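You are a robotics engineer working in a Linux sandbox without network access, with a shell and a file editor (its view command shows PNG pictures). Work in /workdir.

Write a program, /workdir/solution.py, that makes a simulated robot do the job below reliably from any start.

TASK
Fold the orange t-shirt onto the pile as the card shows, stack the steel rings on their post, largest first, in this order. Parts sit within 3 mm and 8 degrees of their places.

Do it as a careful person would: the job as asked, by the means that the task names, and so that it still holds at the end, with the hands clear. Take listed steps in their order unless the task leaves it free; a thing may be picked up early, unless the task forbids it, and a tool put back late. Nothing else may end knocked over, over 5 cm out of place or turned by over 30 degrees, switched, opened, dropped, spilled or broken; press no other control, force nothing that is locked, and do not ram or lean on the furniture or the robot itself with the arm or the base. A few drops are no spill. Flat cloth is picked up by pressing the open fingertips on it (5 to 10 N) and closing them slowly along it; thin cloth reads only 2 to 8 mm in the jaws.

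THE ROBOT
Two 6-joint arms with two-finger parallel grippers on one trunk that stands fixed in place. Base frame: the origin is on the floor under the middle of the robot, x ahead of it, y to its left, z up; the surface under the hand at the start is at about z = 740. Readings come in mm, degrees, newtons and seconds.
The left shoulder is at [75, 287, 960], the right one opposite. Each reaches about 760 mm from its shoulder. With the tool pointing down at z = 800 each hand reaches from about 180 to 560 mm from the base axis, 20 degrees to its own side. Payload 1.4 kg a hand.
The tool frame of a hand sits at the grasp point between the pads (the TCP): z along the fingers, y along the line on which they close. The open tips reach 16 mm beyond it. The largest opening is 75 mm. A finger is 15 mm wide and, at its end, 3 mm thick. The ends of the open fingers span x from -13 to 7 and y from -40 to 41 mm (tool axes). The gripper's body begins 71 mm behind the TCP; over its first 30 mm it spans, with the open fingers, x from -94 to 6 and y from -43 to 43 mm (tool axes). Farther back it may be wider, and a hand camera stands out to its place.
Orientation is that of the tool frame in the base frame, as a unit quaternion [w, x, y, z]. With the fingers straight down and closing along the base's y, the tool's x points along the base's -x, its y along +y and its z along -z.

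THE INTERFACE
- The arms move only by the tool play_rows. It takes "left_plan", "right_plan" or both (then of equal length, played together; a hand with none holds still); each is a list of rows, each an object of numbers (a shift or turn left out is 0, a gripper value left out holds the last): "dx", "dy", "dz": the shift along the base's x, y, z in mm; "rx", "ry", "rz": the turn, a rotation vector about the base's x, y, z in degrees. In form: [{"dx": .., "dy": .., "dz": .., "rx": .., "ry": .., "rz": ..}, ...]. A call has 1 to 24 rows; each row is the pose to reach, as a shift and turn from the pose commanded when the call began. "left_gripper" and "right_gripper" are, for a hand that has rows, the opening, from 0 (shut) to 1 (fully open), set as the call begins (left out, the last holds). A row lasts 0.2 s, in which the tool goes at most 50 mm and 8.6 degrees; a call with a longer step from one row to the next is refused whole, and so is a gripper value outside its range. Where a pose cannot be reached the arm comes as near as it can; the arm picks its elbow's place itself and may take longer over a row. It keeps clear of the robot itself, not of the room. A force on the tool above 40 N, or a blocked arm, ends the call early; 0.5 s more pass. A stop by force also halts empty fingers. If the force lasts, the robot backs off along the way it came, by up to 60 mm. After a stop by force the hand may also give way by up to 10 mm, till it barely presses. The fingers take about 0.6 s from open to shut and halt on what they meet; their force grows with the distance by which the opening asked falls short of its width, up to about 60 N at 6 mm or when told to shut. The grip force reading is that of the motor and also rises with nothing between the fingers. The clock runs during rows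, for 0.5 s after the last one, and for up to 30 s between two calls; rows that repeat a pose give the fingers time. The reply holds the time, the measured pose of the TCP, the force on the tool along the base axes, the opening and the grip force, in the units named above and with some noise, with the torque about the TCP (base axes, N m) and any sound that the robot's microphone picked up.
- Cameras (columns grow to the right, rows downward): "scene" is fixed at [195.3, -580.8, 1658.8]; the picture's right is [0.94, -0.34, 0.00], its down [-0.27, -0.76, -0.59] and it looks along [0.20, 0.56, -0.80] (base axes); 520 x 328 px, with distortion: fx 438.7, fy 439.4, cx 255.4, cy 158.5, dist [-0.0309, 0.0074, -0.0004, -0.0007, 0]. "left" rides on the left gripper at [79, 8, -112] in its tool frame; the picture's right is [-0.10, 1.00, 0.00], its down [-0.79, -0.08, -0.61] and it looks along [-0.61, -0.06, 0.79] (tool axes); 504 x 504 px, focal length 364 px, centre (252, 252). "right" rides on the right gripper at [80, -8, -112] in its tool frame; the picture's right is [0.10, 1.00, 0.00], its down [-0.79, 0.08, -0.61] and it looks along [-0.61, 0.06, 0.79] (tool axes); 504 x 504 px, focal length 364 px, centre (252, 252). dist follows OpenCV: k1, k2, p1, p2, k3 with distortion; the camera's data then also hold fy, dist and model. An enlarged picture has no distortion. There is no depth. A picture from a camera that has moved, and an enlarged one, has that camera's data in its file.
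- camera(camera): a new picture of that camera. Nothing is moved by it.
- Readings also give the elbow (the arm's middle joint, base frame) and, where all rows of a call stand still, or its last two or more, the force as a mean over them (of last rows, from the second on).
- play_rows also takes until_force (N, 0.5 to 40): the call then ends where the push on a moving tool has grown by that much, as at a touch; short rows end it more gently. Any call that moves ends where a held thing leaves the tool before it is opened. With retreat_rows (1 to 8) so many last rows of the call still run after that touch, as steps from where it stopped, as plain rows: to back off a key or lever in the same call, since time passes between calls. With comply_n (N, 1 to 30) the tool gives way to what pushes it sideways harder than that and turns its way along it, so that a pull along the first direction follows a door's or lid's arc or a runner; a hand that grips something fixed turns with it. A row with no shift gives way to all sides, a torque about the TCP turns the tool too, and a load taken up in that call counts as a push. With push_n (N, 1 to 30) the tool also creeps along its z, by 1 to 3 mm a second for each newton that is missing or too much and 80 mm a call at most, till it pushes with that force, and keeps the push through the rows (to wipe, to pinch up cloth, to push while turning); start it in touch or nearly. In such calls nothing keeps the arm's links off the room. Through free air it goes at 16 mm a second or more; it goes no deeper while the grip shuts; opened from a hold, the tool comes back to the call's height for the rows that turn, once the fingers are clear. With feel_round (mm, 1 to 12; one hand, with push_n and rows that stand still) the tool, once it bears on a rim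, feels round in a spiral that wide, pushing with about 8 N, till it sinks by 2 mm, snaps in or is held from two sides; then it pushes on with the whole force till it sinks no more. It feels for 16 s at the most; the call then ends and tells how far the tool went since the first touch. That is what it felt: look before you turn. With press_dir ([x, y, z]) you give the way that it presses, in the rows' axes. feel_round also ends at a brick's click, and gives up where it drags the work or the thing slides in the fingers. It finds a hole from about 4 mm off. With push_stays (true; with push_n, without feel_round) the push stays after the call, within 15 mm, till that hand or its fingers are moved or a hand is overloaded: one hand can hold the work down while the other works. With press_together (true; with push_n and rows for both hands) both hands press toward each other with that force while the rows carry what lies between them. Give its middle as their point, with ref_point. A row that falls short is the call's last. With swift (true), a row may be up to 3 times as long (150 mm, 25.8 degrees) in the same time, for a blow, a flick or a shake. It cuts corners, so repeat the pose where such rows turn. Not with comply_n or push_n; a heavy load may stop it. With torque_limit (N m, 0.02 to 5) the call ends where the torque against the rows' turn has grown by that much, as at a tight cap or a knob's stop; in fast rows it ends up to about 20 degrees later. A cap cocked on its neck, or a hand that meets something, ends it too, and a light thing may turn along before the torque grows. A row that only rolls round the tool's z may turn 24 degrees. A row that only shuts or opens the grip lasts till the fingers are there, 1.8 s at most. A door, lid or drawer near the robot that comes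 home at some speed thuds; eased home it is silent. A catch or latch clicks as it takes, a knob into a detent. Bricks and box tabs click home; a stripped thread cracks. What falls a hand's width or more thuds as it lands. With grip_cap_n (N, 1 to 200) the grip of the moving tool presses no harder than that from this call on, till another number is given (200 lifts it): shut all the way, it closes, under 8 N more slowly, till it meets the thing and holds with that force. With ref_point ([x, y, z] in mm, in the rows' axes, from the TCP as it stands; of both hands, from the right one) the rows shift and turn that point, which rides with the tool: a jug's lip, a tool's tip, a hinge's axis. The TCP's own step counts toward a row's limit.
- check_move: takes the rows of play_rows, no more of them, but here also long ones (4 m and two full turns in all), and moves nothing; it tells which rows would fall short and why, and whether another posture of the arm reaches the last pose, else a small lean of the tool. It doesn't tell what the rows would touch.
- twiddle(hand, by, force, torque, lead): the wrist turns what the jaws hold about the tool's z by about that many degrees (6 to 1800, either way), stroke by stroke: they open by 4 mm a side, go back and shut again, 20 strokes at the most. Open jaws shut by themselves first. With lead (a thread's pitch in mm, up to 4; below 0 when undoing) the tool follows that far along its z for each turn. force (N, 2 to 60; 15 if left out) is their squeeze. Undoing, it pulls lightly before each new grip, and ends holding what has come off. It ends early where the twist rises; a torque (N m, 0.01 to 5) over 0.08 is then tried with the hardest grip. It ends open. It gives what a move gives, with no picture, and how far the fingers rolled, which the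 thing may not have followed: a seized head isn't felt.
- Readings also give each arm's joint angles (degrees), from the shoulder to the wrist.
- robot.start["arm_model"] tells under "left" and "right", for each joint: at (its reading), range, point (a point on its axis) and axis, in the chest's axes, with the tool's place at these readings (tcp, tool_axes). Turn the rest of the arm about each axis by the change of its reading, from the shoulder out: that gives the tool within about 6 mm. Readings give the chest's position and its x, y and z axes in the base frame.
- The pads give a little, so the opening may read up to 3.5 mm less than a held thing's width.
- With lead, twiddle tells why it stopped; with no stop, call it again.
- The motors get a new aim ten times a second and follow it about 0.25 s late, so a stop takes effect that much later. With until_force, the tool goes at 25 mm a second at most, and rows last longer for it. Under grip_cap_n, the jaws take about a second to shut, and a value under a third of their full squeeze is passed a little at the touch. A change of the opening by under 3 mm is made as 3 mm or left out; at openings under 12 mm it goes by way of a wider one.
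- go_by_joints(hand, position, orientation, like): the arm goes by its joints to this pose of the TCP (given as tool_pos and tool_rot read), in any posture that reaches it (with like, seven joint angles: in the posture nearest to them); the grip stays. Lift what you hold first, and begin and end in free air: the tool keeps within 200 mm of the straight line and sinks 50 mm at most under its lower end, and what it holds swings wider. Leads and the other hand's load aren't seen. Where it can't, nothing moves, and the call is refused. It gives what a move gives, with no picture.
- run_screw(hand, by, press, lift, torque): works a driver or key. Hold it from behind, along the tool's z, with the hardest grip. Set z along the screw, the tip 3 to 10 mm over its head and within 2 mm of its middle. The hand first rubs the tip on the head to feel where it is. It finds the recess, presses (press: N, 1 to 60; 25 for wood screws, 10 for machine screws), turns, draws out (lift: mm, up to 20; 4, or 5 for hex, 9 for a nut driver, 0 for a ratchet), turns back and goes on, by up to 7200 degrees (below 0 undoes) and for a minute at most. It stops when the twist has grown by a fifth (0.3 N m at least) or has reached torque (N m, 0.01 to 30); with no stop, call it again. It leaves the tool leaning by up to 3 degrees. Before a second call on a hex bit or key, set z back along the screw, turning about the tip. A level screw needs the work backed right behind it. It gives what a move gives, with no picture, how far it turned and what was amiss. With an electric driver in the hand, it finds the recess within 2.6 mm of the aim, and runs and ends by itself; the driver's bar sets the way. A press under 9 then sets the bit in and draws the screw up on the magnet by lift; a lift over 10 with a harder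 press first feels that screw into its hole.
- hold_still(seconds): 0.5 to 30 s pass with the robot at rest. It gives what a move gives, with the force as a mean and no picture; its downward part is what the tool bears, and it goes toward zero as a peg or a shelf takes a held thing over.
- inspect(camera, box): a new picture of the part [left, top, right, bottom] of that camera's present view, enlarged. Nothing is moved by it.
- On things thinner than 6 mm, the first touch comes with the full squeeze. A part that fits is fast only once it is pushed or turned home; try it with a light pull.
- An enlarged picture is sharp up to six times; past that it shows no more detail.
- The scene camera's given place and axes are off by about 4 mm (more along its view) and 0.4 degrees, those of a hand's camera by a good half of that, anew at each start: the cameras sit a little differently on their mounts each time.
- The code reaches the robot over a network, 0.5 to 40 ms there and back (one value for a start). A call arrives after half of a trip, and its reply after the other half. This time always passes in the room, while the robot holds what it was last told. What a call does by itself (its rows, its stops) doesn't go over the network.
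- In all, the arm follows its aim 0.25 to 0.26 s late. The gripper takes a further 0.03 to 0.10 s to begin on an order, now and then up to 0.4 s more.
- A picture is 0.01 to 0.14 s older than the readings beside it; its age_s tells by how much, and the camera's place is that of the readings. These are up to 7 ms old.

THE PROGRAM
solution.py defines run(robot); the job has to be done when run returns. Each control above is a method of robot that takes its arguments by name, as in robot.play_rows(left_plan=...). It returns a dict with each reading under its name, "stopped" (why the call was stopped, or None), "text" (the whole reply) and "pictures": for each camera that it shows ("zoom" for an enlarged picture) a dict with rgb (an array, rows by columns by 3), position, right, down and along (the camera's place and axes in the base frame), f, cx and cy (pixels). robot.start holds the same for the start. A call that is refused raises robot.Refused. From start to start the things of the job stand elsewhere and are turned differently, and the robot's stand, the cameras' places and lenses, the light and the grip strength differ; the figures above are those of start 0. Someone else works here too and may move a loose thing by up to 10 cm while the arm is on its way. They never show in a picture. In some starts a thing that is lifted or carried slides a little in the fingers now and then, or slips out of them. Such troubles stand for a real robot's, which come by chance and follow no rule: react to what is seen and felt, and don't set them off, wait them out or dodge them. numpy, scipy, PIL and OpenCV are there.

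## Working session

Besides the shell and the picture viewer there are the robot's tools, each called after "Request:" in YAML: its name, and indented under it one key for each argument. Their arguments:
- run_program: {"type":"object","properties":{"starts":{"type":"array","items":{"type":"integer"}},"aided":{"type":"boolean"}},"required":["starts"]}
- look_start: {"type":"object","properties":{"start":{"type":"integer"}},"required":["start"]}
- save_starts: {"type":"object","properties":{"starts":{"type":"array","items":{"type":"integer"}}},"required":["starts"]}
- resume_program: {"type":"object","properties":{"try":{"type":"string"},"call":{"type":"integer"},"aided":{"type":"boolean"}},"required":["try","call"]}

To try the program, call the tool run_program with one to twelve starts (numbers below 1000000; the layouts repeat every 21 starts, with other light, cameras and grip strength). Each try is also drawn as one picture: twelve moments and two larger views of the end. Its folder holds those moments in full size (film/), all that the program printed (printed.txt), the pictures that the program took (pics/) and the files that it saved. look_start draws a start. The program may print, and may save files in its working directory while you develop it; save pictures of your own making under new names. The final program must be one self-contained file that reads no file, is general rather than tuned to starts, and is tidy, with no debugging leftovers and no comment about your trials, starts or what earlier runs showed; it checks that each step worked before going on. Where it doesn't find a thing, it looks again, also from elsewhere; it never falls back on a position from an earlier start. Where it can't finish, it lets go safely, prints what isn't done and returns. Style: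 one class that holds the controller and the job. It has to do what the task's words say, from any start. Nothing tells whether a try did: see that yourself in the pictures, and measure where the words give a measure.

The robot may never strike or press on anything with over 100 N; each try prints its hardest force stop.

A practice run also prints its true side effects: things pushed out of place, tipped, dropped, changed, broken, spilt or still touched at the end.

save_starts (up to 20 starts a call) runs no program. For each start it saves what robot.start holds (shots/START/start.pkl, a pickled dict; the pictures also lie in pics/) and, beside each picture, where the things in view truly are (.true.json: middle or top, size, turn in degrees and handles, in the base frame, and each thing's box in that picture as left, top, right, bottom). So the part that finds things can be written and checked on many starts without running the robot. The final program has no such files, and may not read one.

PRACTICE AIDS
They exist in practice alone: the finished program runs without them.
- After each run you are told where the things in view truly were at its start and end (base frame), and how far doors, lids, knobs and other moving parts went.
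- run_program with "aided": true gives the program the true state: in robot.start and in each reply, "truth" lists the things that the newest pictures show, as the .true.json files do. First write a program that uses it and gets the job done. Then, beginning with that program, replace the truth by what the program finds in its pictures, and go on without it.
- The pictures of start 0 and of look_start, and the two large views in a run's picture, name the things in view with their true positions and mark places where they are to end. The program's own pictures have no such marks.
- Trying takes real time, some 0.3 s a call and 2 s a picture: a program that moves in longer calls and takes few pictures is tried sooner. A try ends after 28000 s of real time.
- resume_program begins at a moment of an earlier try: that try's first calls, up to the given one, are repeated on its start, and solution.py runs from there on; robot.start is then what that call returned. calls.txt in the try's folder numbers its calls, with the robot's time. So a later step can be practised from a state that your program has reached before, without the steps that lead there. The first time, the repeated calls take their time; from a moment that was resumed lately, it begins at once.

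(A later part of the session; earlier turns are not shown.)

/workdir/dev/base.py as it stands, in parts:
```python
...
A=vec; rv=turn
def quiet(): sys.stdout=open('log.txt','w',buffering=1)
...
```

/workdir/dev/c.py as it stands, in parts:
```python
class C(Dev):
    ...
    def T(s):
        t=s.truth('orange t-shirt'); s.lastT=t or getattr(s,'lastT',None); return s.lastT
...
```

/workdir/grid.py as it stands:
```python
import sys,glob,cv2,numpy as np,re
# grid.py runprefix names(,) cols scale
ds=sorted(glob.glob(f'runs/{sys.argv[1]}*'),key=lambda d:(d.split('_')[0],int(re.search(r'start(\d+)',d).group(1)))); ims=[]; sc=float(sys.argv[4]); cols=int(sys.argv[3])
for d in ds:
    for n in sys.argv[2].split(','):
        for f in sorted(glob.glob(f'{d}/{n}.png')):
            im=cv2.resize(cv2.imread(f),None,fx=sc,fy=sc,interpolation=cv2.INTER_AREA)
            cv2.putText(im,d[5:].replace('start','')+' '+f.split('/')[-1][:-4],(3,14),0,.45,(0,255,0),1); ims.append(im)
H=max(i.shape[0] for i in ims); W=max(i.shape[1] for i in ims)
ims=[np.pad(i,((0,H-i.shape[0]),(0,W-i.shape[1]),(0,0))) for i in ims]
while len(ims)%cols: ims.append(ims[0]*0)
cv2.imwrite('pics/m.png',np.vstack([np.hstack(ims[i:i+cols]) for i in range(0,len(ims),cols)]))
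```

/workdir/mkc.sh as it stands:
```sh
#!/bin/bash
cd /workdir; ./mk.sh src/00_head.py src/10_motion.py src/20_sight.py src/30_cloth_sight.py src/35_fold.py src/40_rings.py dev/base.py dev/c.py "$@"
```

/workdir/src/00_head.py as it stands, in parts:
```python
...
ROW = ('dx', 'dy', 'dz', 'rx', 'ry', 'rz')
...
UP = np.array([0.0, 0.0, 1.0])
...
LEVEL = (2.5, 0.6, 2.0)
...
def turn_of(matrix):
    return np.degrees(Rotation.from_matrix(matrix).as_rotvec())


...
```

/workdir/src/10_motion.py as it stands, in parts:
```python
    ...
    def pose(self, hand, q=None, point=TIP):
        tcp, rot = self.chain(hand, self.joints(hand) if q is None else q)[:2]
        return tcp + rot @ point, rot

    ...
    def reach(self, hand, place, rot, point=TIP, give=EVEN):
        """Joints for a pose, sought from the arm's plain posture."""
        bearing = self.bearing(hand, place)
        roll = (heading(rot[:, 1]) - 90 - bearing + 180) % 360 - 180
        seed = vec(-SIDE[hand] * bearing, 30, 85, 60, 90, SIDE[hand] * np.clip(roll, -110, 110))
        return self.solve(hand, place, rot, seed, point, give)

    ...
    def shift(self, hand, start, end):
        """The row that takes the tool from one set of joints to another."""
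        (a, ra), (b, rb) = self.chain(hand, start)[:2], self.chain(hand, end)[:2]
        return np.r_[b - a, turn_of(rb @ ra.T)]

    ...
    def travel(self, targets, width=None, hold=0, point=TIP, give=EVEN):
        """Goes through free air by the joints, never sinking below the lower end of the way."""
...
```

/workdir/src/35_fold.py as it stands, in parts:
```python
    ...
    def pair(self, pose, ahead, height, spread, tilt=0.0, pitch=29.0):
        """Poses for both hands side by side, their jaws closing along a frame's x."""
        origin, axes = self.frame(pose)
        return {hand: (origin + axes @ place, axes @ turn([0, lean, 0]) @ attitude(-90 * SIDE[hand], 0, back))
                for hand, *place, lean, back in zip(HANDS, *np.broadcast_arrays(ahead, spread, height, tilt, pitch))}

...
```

View /workdir/pics/m.png

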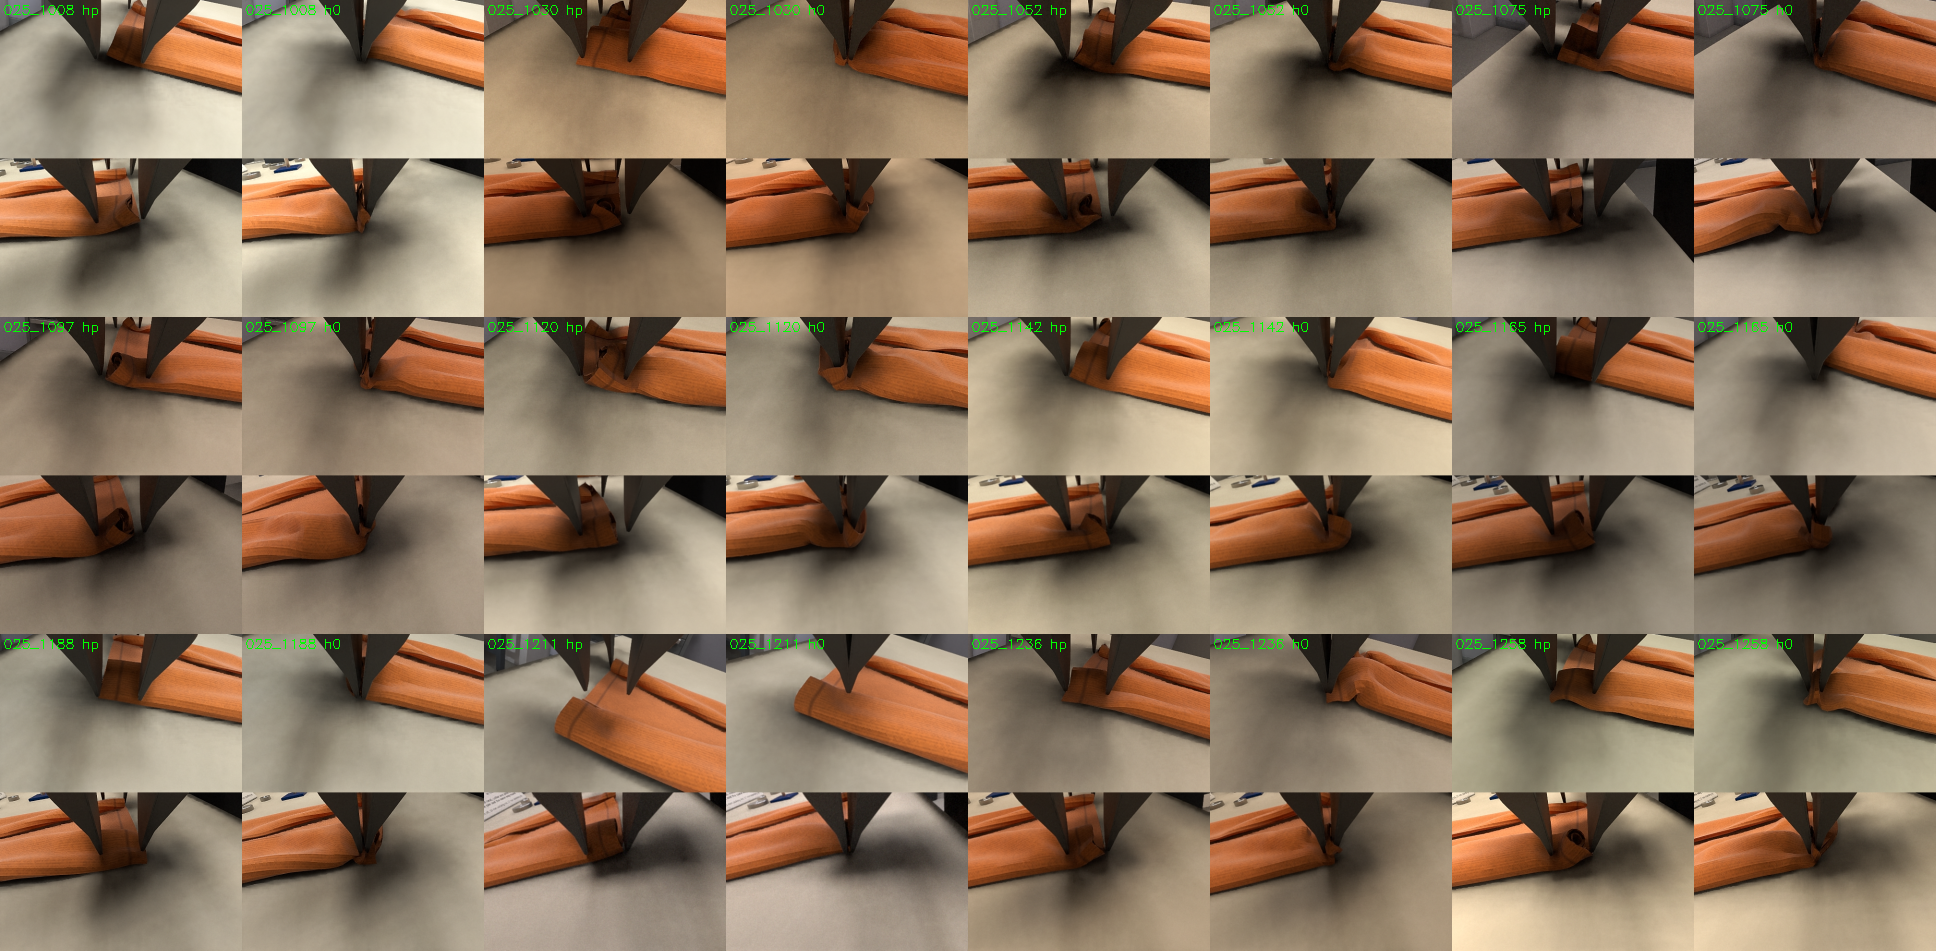

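```bash
cd /workdir && for s in 1008 1030 1052 1075 1097 1120 1142 1165 1188 1211 1236 1258; do echo == $s $(grep -m1 -o "fold \[.*" runs/025*start${s}*/log.txt); grep -m1 box runs/025*start${s}*/log.txt | cut -c1-250; done; python3 grid.py 025 o5,tp,t0,tl 8 0.44
```

```text
== 1008 fold [81, 83, 83, 88, 91]
  box [392.5 286.6  -3.1] [431.  167.2] ends [-224.9  224.3] L [82, 85, 0, 0, 83] R [86, 85, 81, 83, 87]
== 1030 fold [77, 80, 78, 77, 72]
  box [396.1 297.7   4.5] [432.  165.5] ends [-220.8  224.9] L [82, 83, 0, 0, 90] R [80, 84, 84, 85, 84]
== 1052 fold [82, 85, 84, 81, 79]
  box [401.6 305.    8. ] [427.8 167.9] ends [-217.9  223.3] L [84, 85, 0, 0, 100] R [81, 85, 87, 85, 85]
== 1075 fold [90, 87, 82, 80, 76]
  box [429.8 181.1   7.9] [435.3 169.6] ends [-224.1  226.9] L [84, 86, 0, 0, 88] R [84, 86, 85, 88, 85]
== 1097 fold [85, 85, 85, 90, 91]
  box [444.6 310.4  -1. ] [431.3 179.9] ends [-221.8  225. ] L [92, 91, 0, 0, 86] R [94, 91, 89, 90, 91]
== 1120 fold [59, 69, 76, 82, 85]
  box [396.3 271.2  -5.8] [429.2 162.9] ends [-229.7  224.4] L [81, 83, 0, 0, 80] R [81, 83, 81, 82, 83]
== 1142 fold [83, 82, 80, 80, 76]
  box [388.4 302.9   5.2] [433.9 165.8] ends [-221.6  225.8] L [85, 84, 0, 0, 76] R [83, 85, 85, 83, 79]
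== 1165 fold [86, 83, 81, 84, 85]
  box [402.7 284.2   4.6] [432.7 169.2] ends [-220.5  225.5] L [85, 85, 0, 0, 94] R [85, 85, 85, 86, 87]
== 1188 fold [84, 84, 84, 89, 91]
  box [396.3 309.8   0.9] [434.2 172.1] ends [-224.4  226.2] L [89, 86, 0, 0, 84] R [88, 88, 86, 85, 87]
== 1211 fold [101, 98, 94, 89, 85]
  box [396.2 225.7   7. ] [440.  179.4] ends [-188.7  230.3] L [0, 92, 88, 0, 0] R [89, 91, 91, 90, 89]
== 1236 fold [84, 84, 80, 80, 76]
  box [411.2 329.9   4.8] [430.5 166.6] ends [-219.6  224.4] L [82, 84, 0, 0, 93] R [83, 84, 84, 86, 84]
== 1258 fold [93, 92, 86, 86, 83]
  box [404.5 215.2   6. ] [431.  177.8] ends [-219.4  225.2] L [92, 89, 88, 0, 90] R [88, 91, 90, 89, 89]
```

View /workdir/pics/m.png

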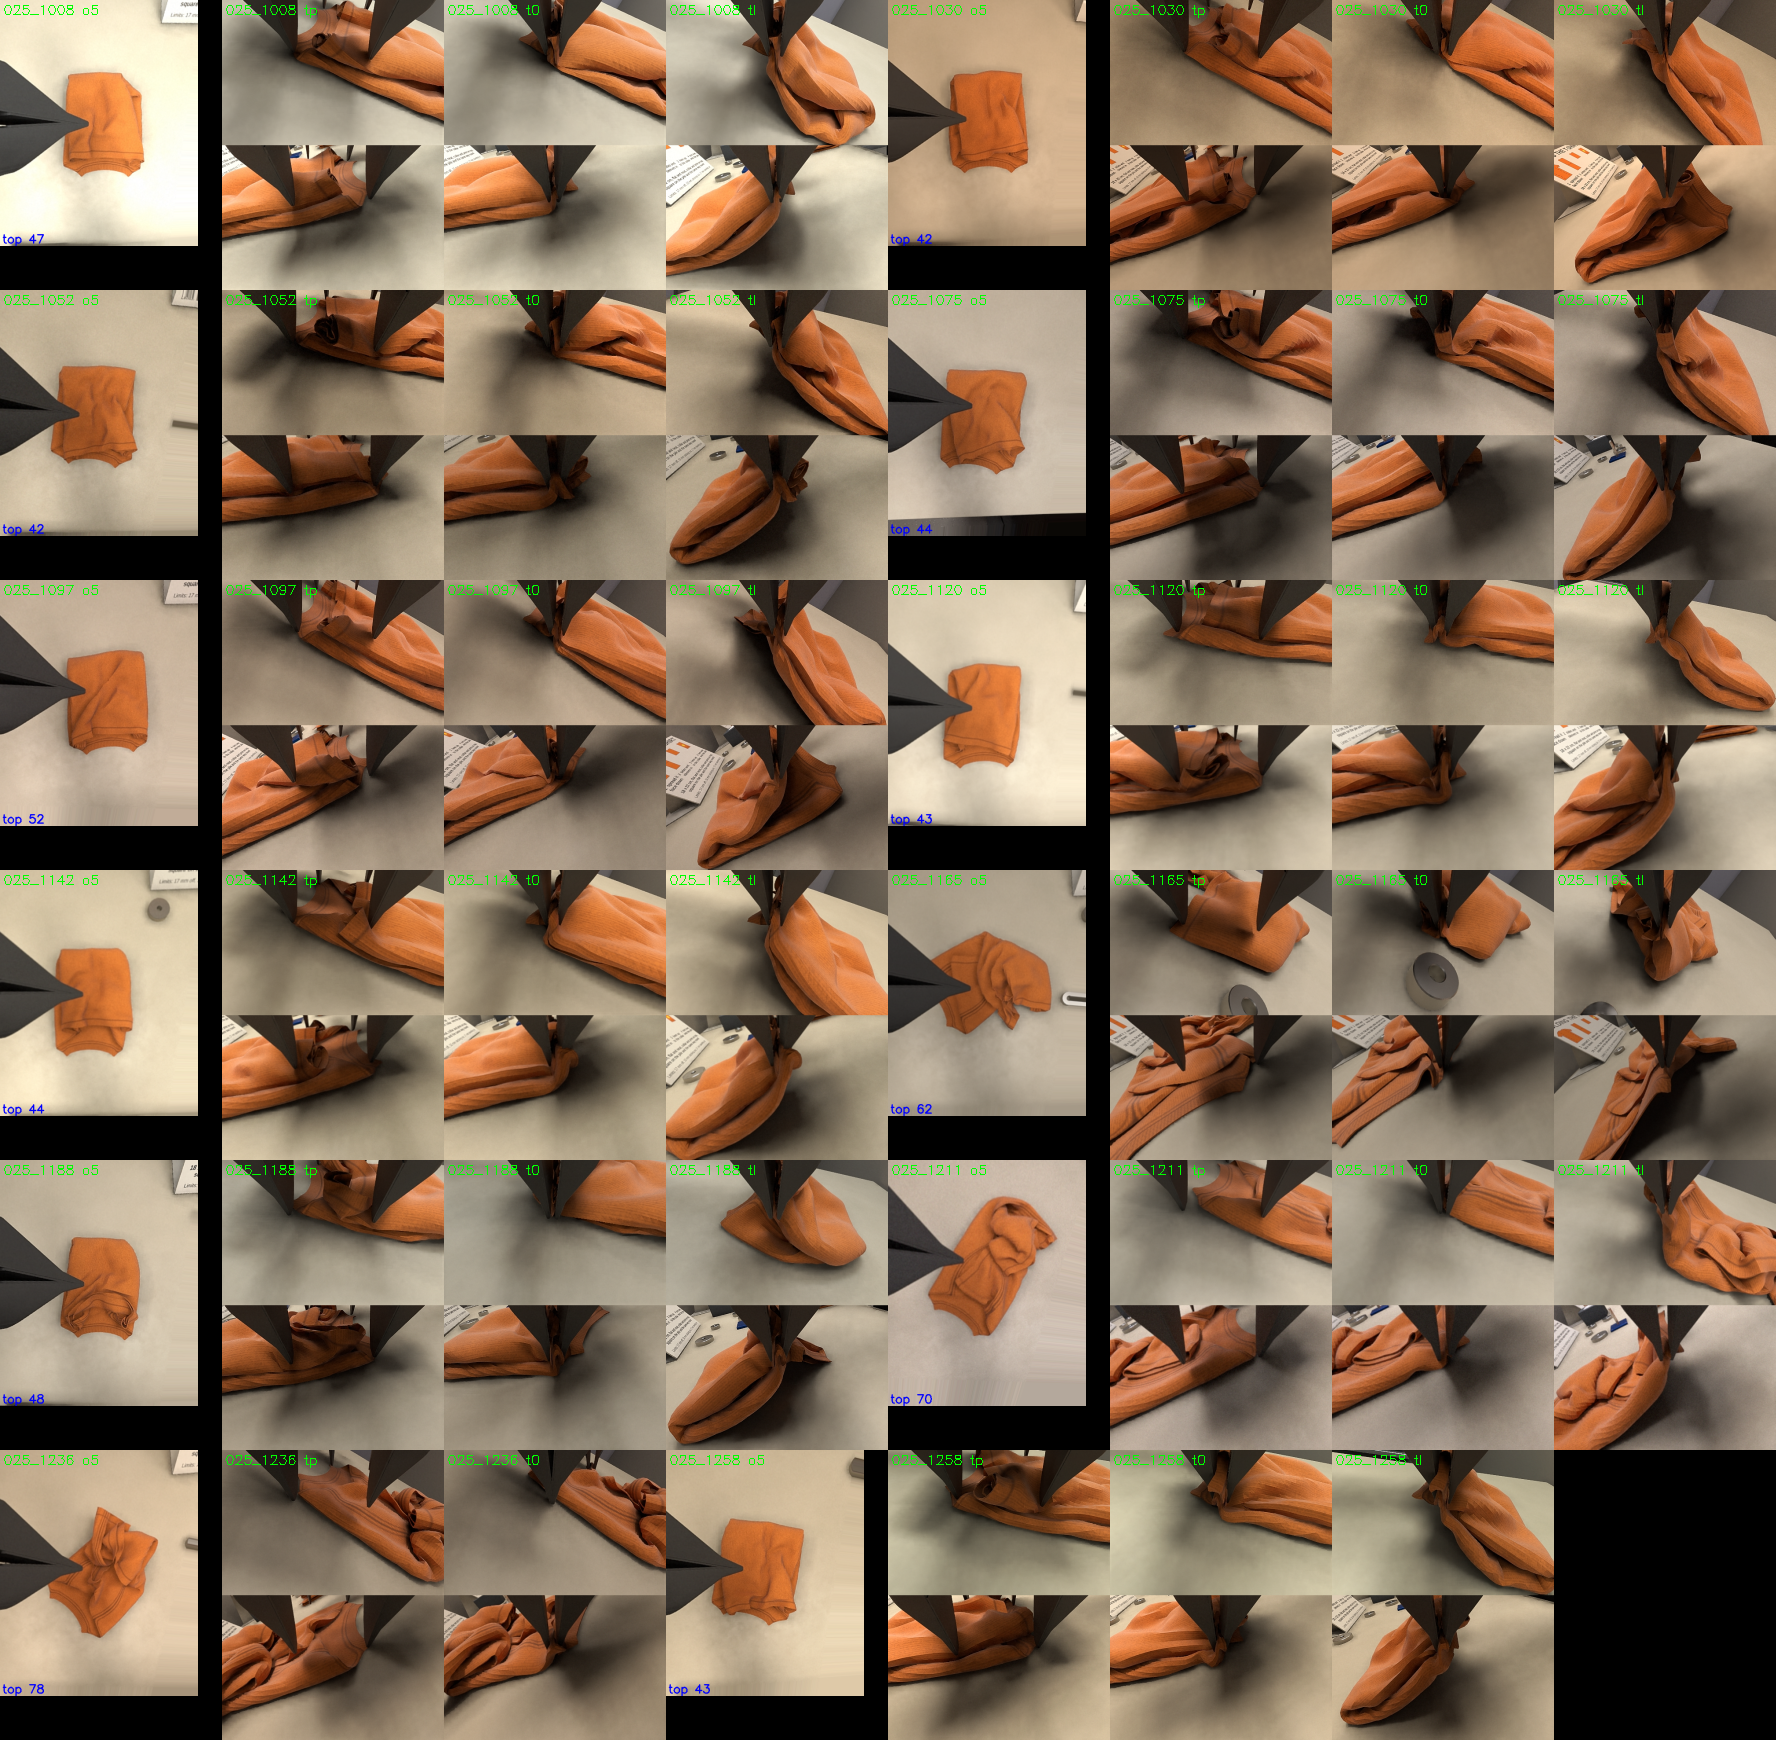

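```bash
cd /workdir && cat dev/p1.py; cat fake.py | head -80; cat fk.py; cat mk.sh
```

```text
def run(robot):
    quiet(); b=C(robot); b.bend=52
    b.travel(b.pair(A(340,215,0),0,160,A(64,-64),-35),60)
    def chk(T):
        plans={}
        for h,(p,r) in T.items():
            rows=[]
            for up in (70,0):
                q=b.reach(h,p+up*UP,r,give=LEVEL); rows.append(dict(zip(ROW,map(float,b.shift(h,b.sent[h],q)))))
            plans[h+'_plan']=rows; at,now=b.pose(h,q); print('   ',h,q.round(),'miss',round(np.linalg.norm(at-p)),turn_of(r.T@now).round(),end='')
        try: print('\n   ',robot.check_move(**plans)['text'][:330].replace('\n',' '))
        except Exception as e: print(e)
    for tilt in (-35,-45,-55):
        for y in (215,165):
            for x in (270,300,330):
                print(tilt,x,y); chk(b.pair(A(x,y,0),0,12,A(64,-64),tilt))
    for tilt in (-20,-30):
        for y in (250,150):
            for x in (225,250):
                print('hem',tilt,x,y); chk(b.pair(A(x,y,0),0,8,A(66,-66),tilt))
    for tilt in (-25,-45):
        for y in (-92,-177,-255):
            for z in (270,200):
                print('pile',tilt,y,z); chk(b.pair(A(170,y,0),0,z,A(64,-64),tilt,A(np.interp(y,(-230,-130),(42,30)),27)))
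# kinematic stand-in, to catch coding errors before a real try
import pickle,json,glob,sys,os,importlib.util,numpy as np
n=int(sys.argv[1]); spec=importlib.util.spec_from_file_location('sol','/workdir/solution.py'); S=importlib.util.module_from_spec(spec); spec.loader.exec_module(S)
st=pickle.load(open(f'/workdir/shots/{n%21}/start.pkl','rb'))
th={}
for f in glob.glob(f'/workdir/shots/{n%21}/**/*.true.json',recursive=True):
    for t in json.load(open(f))['things']: th[(t['name'],t['centre'][2])]=t
st['truth']=list(th.values())
class R:
    start=st
    class Refused(Exception): pass
    def __init__(s): s.j=S.Job(s); s.st=dict(st); s.p={h:s.j.chain(h,s.j.joints(h))[:2] for h in S.HANDS}; s.q={h:s.j.joints(h) for h in S.HANDS}
    def play_rows(s,**a):
        for h in S.HANDS:
            if h+'_plan' in a:
                p0,R0=s.p[h]; assert 1<=len(a[h+'_plan'])<=24
                for r in a[h+'_plan']:
                    p=p0+[r['dx'],r['dy'],r['dz']]; Rr=S.turn([r['rx'],r['ry'],r['rz']])@R0
                    assert np.linalg.norm(p-s.p[h][0])<50 and np.linalg.norm(S.turn_of(Rr@s.p[h][1].T))<8.6
                    s.p[h]=(p,Rr); s.q[h]=s.j.solve(h,p,Rr,s.q[h],np.zeros(3),(5,5,5))
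                tip,rr=s.j.pose(h,s.q[h]); fl=743+abs(rr[2,1])*s.st[h+'_opening']/2
                if tip[2]<fl: p=p+[0,0,fl-tip[2]]; s.q[h]=s.j.solve(h,p,Rr,s.q[h],np.zeros(3),(5,5,5))
                s.st[h+'_joint angles']=np.insert(s.q[h],2,0).tolist(); s.st[h+'_tool_pos']=p.tolist(); s.st['clock']=round(s.st['clock']+.5+.2*len(a[h+'_plan']),1)
        return dict(s.st,stopped=None)
    def camera(s,camera): return dict(s.st,stopped=None)
d=f'/tmp/f_start{n}'; os.makedirs(d,exist_ok=True); os.chdir(d)
if hasattr(S,'FAKE'): S.FAKE()
if len(sys.argv)>2: exec(open(sys.argv[2]).read())
S.run(R())
import cv2
def pic(s,c):
    if c=='scene':
        p=dict(st['pictures']['scene']); return p
    j=s.j; tcp,rot=s.p[c]; sg=S.SIDE[c]
    ax=rot@np.array([[-.1*sg,1,0],[-.79,-.08*sg,-.61],[-.61,-.06*sg,.79]]).T; eye=tcp+rot@[79,8*sg,-112]
    im=np.full((504,504,3),190,np.uint8); v=dict(eye=eye,axes=ax,f=364,centre=np.array([251.5,251.5]))
    t=[t for t in st['truth'] if t['name']=='orange t-shirt'][0]; C=np.array(t['own_corners']); o=(C[0]+C[1])/2; yaw=S.heading(t['neck']-o)
    s.nb=getattr(s,'nb',0)+(c=='left' and tcp[2]>1000)
    out=S.SHIRT if s.nb<3 else S.BOX*[440,185]+[220,0] if s.nb<5 else S.BOX*[225,185]+[170,-70]
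    uv=np.dstack(np.meshgrid(np.arange(504.),np.arange(504.))); G=j.ground(v,uv,743); P=j.local([o[0],o[1],yaw],G)
    m=cv2.fillPoly(np.zeros((1000,1000),np.uint8),[np.int32(out+300)],1); m=cv2.remap(m,np.float32(P[...,0]+300),np.float32(P[...,1]+300),0)
    im[m>0]=(230,120,50)
    return dict(rgb=im,position=eye,right=ax[:,0],down=ax[:,1],along=ax[:,2],f=364,cx=252,cy=252)
R.camera=lambda s,camera: dict(s.st,stopped=None,pictures={camera:pic(s,camera)})
R.inspect=lambda s,camera,box: dict(s.st,stopped=None,pictures={'zoom':pic(s,camera)})
pr=R.play_rows
def play(s,**a):
    r=pr(s,**a)
    for h in S.HANDS:
        if h+'_gripper' in a: s.st[h+'_opening']=r[h+'_opening']=max(3,75*a[h+'_gripper'])
    return dict(r,text='')
R.play_rows=play
#!/bin/bash
cd /workdir; cat "$@" > solution.py; python3 -m py_compile solution.py
```

```bash
cd /workdir && cp -r src src_025 && cat > dev/p2.py <<'E'
def run(robot):
    quiet(); b=C(robot); b.bend=52
    b.travel(b.pair(A(300,-170,0),0,180,A(64,-64),-10),60)
    def chk(T):
        plans={}; s=''
        for h,(p,r) in T.items():
            rows=[]
            for up in (70,0):
                q=b.reach(h,p+up*UP,r,give=LEVEL); rows.append(dict(zip(ROW,map(float,b.shift(h,b.sent[h],q)))))
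            plans[h+'_plan']=rows; at,now=b.pose(h,q); s+=f' {h[0]} el{q[2]:.0f} m{np.linalg.norm(at-p):.0f} {turn_of(r.T@now).round()}'
        try: t=robot.check_move(**plans)['text'].replace('\n',' ')
        except Exception as e: t=str(e)
        import re
        print(s,'|',re.findall(r'(left|right|would meet[^;]*; short by [\d.]+|all rows[^.]*)',t)[:6] or t[:80])
    for y in (-92,-170,-255):
        for tilt in (0,10,20):
            for x in (200,170):
                print(y,tilt,x,end=''); chk(b.pair(A(x,y,0),0,60,A(64,-64),tilt,A(np.interp(y,(-230,-130),(42,30)),29)))
    for y in (-92,-170,-255):
        for tilt in (-25,-45):
            print('far',y,tilt,end=''); chk(b.pair(A(425,y,0),0,280,A(64,-64),tilt,A(45,29)))
E
./mkc.sh dev/p2.py
```

```text
(no output)
```

Request:
run_program:
  starts: [1260]
  aided: true

```text
start 1260: the program ran to its end; ended at 6 s after 25 calls; force stops 0; side effects: none; picture: runs/026_start1260/film.png
truly, at the start (base frame, mm): orange t-shirt middle [415.0, 296.0, 742.0], its own corners (two of the hem, then the upper outer ends) [[185.0, 127.0, 742.0], [182.0, 460.0, 742.0], [527.0, 550.0, 743.0], [533.0, 45.0, 743.0]], the middle of its top edge [618.0, 298.0, 742.0], 100% lying open; large ballast ring middle [538.0, -168.0, 746.0], turned -92.0 degrees; medium ballast ring middle [569.0, -40.0, 746.0], turned -77.0 degrees; small ballast ring middle [487.0, -257.0, 746.0], turned 135.0 degrees; tiny ballast ring middle [605.0, -239.0, 746.0], turned 64.0 degrees; brown carton left bottom flap middle [250.0, -560.0, 748.0], turned to 0.0 degrees (shut 90.0, open 0.0); probe box middle [230.0, -360.0, 755.0], turned -87.0 degrees; brown carton left wall middle [335.0, -560.0,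 748.0], turned to 2.0 degrees (shut 90.0, open 0.0); gauge block box middle [320.0, -360.0, 754.0], turned -94.0 degrees; brown carton front bottom flap middle [246.0, -595.0, 742.0], turned to 0.0 degrees (shut 90.0, open 0.0); brown carton middle [335.0, -595.0, 742.0], turned -90.0 degrees; load cell box middle [410.0, -360.0, 760.0], turned -85.0 degrees; brown carton left top flap middle [420.0, -560.0, 748.0], turned to 0.0 degrees (shut 90.0, open 0.0); brown carton front top flap middle [424.0, -595.0, 742.0], turned to 0.0 degrees (shut 90.0, open 0.0); brown carton back bottom flap middle [246.0, -745.0, 751.0], turned to 0.0 degrees (shut 90.0, open 0.0); brown carton back wall middle [335.0, -745.0, 751.0], turned to 178.0 degrees (shut 90.0, open 0.0)
truly, at the end (base frame, mm): orange t-shirt middle [415.0, 296.0, 742.0], its own corners (two of the hem, then the upper outer ends) [[185.0, 127.0, 742.0], [182.0, 460.0, 742.0], [527.0, 550.0, 743.0], [533.0, 45.0, 743.0]], the middle of its top edge [618.0, 298.0, 742.0], 100% lying open; large ballast ring middle [538.0, -168.0, 746.0], turned -92.0 degrees; medium ballast ring middle [569.0, -40.0, 746.0], turned -77.0 degrees; small ballast ring middle [487.0, -257.0, 746.0], turned 135.0 degrees; tiny ballast ring middle [605.0, -239.0, 746.0], turned 64.0 degrees; folded orange t-shirt middle [288.0, -175.0, 771.0], turned -87.0 degrees; folded orange t-shirt middle [299.0, -169.0, 750.0], turned -90.0 degrees; gauge block box middle [320.0, -360.0, 754.0], turned -94.0 degrees; load cell box middle [410.0, -360.0, 760.0], turned -85.0 degrees; address label middle [560.0, -380.0, 815.0], turned -90.0 degrees; label feeder middle [586.0, -380.0, 777.0], turned -90.0 degrees; folding card middle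 [734.0, -62.0, 834.0], turned -90.0 degrees
truly, parts that move: brown carton left bottom flap turns from 90 (shut) to 0 (open) degrees: 0 at the start, 0 to 0 on the way, 0 at the end; brown carton left wall turns from 90 (shut) to 0 (open) degrees: 2 at the start, 2 to 2 on the way, 2 at the end; brown carton front bottom flap turns from 90 (shut) to 0 (open) degrees: 0 at the start, 0 to 0 on the way, 0 at the end; brown carton left top flap turns from 90 (shut) to 0 (open) degrees: 0 at the start, 0 to 0 on the way, 0 at the end; brown carton front top flap turns from 90 (shut) to 0 (open) degrees: 0 at the start, 0 to 0 on the way, 0 at the end; brown carton back bottom flap turns from 90 (shut) to 0 (open) degrees: 0 at the start, 0 to 0 on the way, 0 at the end; brown carton back wall turns from 90 (shut) to 0 (open) degrees: 178 at the start, 178 to 178 on the way, 178 at the end
```

```bash
cd /workdir && cat runs/026*/log.txt | cut -c1-260
```

```text
-92 0 200 l el132 m0 [ 0.  0. -0.] r el159 m0 [0. 0. 0.] | ['left', "would meet the robot's body; short by 45.0", 'right', "would meet the robot's body; short by 48.0"]
-92 0 170 l el135 m0 [ 0.  0. -0.] r el164 m0 [0. 0. 0.] | ['left', "would meet the robot's body; short by 67.0", 'right', "would meet the robot's body; short by 66.0"]
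-92 10 200 l el126 m0 [ 0.  0. -0.] r el151 m0 [0. 0. 0.] | ['left', "would meet the robot's body; short by 24.0", 'right', "would meet the robot's body; short by 26.0"]
-92 10 170 l el131 m0 [ 0.  0. -0.] r el157 m0 [0. 0. 0.] | ['left', "would meet the robot's body; short by 61.0", 'right', "would meet the robot's body; short by 60.0"]
-92 20 200 l el120 m0 [0. 0. 0.] r el143 m0 [0. 0. 0.] | every row is in reach
-92 20 170 l el126 m0 [0. 0. 0.] r el149 m0 [0. 0. 0.] | ['left', "would meet the robot's body; short by 56.0", 'right', "would meet the robot's body; short by 56.0"]
-170 0 200 l el119 m0 [ 0.  0. -0.] r el160 m0 [0. 0. 0.] | ['left', "would meet the robot's body; short by 47.0", 'right', "would meet the robot's body; short by 48.0"]
-170 0 170 l el122 m0 [ 0.  0. -0.] r el165 m0 [0. 0. 0.] | ['left', "would meet the robot's body; short by 66.0", 'right', "would meet the robot's body; short by 10.0"]
-170 10 200 l el115 m0 [0. 0. 0.] r el152 m0 [0. 0. 0.] | ['left', "would meet the robot's body; short by 27.0", 'right', "would meet the robot's body; short by 26.0"]
-170 10 170 l el119 m0 [0. 0. 0.] r el158 m0 [0. 0. 0.] | ['left', "would meet the robot's body; short by 60.0", 'right', "would meet the robot's body; short by 60.0"]
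-170 20 200 l el109 m0 [0. 0. 0.] r el144 m0 [0. 0. 0.] | every row is in reach
-170 20 170 l el114 m0 [0. 0. 0.] r el150 m0 [0. 0. 0.] | ['left', "would meet the robot's body; short by 56.0", 'right', "would meet the robot's body; short by 56.0"]
-255 0 200 l el105 m0 [ 0.  0. -0.] r el154 m0 [-0.  4.  0.] | ['left', "would meet the robot's body; short by 50.0", 'right', "would meet the robot's body; short by 48.0"]
-255 0 170 l el108 m0 [ 0.  0. -0.] r el160 m0 [-0.  7.  0.] | ['left', "would meet the robot's body; short by 68.0", 'right', "would meet the robot's body; short by 21.0"]
-255 10 200 l el101 m0 [0. 0. 0.] r el146 m0 [0. 0. 0.] | ['left', "would meet the robot's body; short by 33.0", 'right', "would meet the robot's body; short by 26.0"]
-255 10 170 l el105 m0 [0. 0. 0.] r el152 m0 [-0.  3.  0.] | ['left', "would meet the robot's body; short by 62.0", 'right', "would meet the robot's body; short by 60.0"]
-255 20 200 l el97 m0 [0. 0. 0.] r el138 m0 [0. 0. 0.] | every row is in reach
-255 20 170 l el102 m0 [0. 0. 0.] r el145 m0 [0. 0. 0.] | ['left', "would meet the robot's body; short by 57.0", 'right', "would meet the robot's body; short by 56.0"]
far -92 -25 l el94 m0 [ 0.  0. -0.] r el101 m0 [-0.  0.  0.] | every row is in reach
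far -92 -45 l el114 m0 [ 0.  0. -0.] r el124 m0 [-0.  0.  0.] | every row is in reach
far -170 -25 l el80 m0 [ 0.  0. -0.] r el101 m0 [0. 0. 0.] | every row is in reach
far -170 -45 l el100 m0 [ 0.  0. -0.] r el126 m0 [0. 0. 0.] | every row is in reach
far -255 -25 l el53 m0 [-0. -0.  0.] r el96 m0 [0. 0. 0.] | every row is in reach
far -255 -45 l el79 m0 [ 0.  0. -0.] r el120 m0 [0. 0. 0.] | every row is in reach
```

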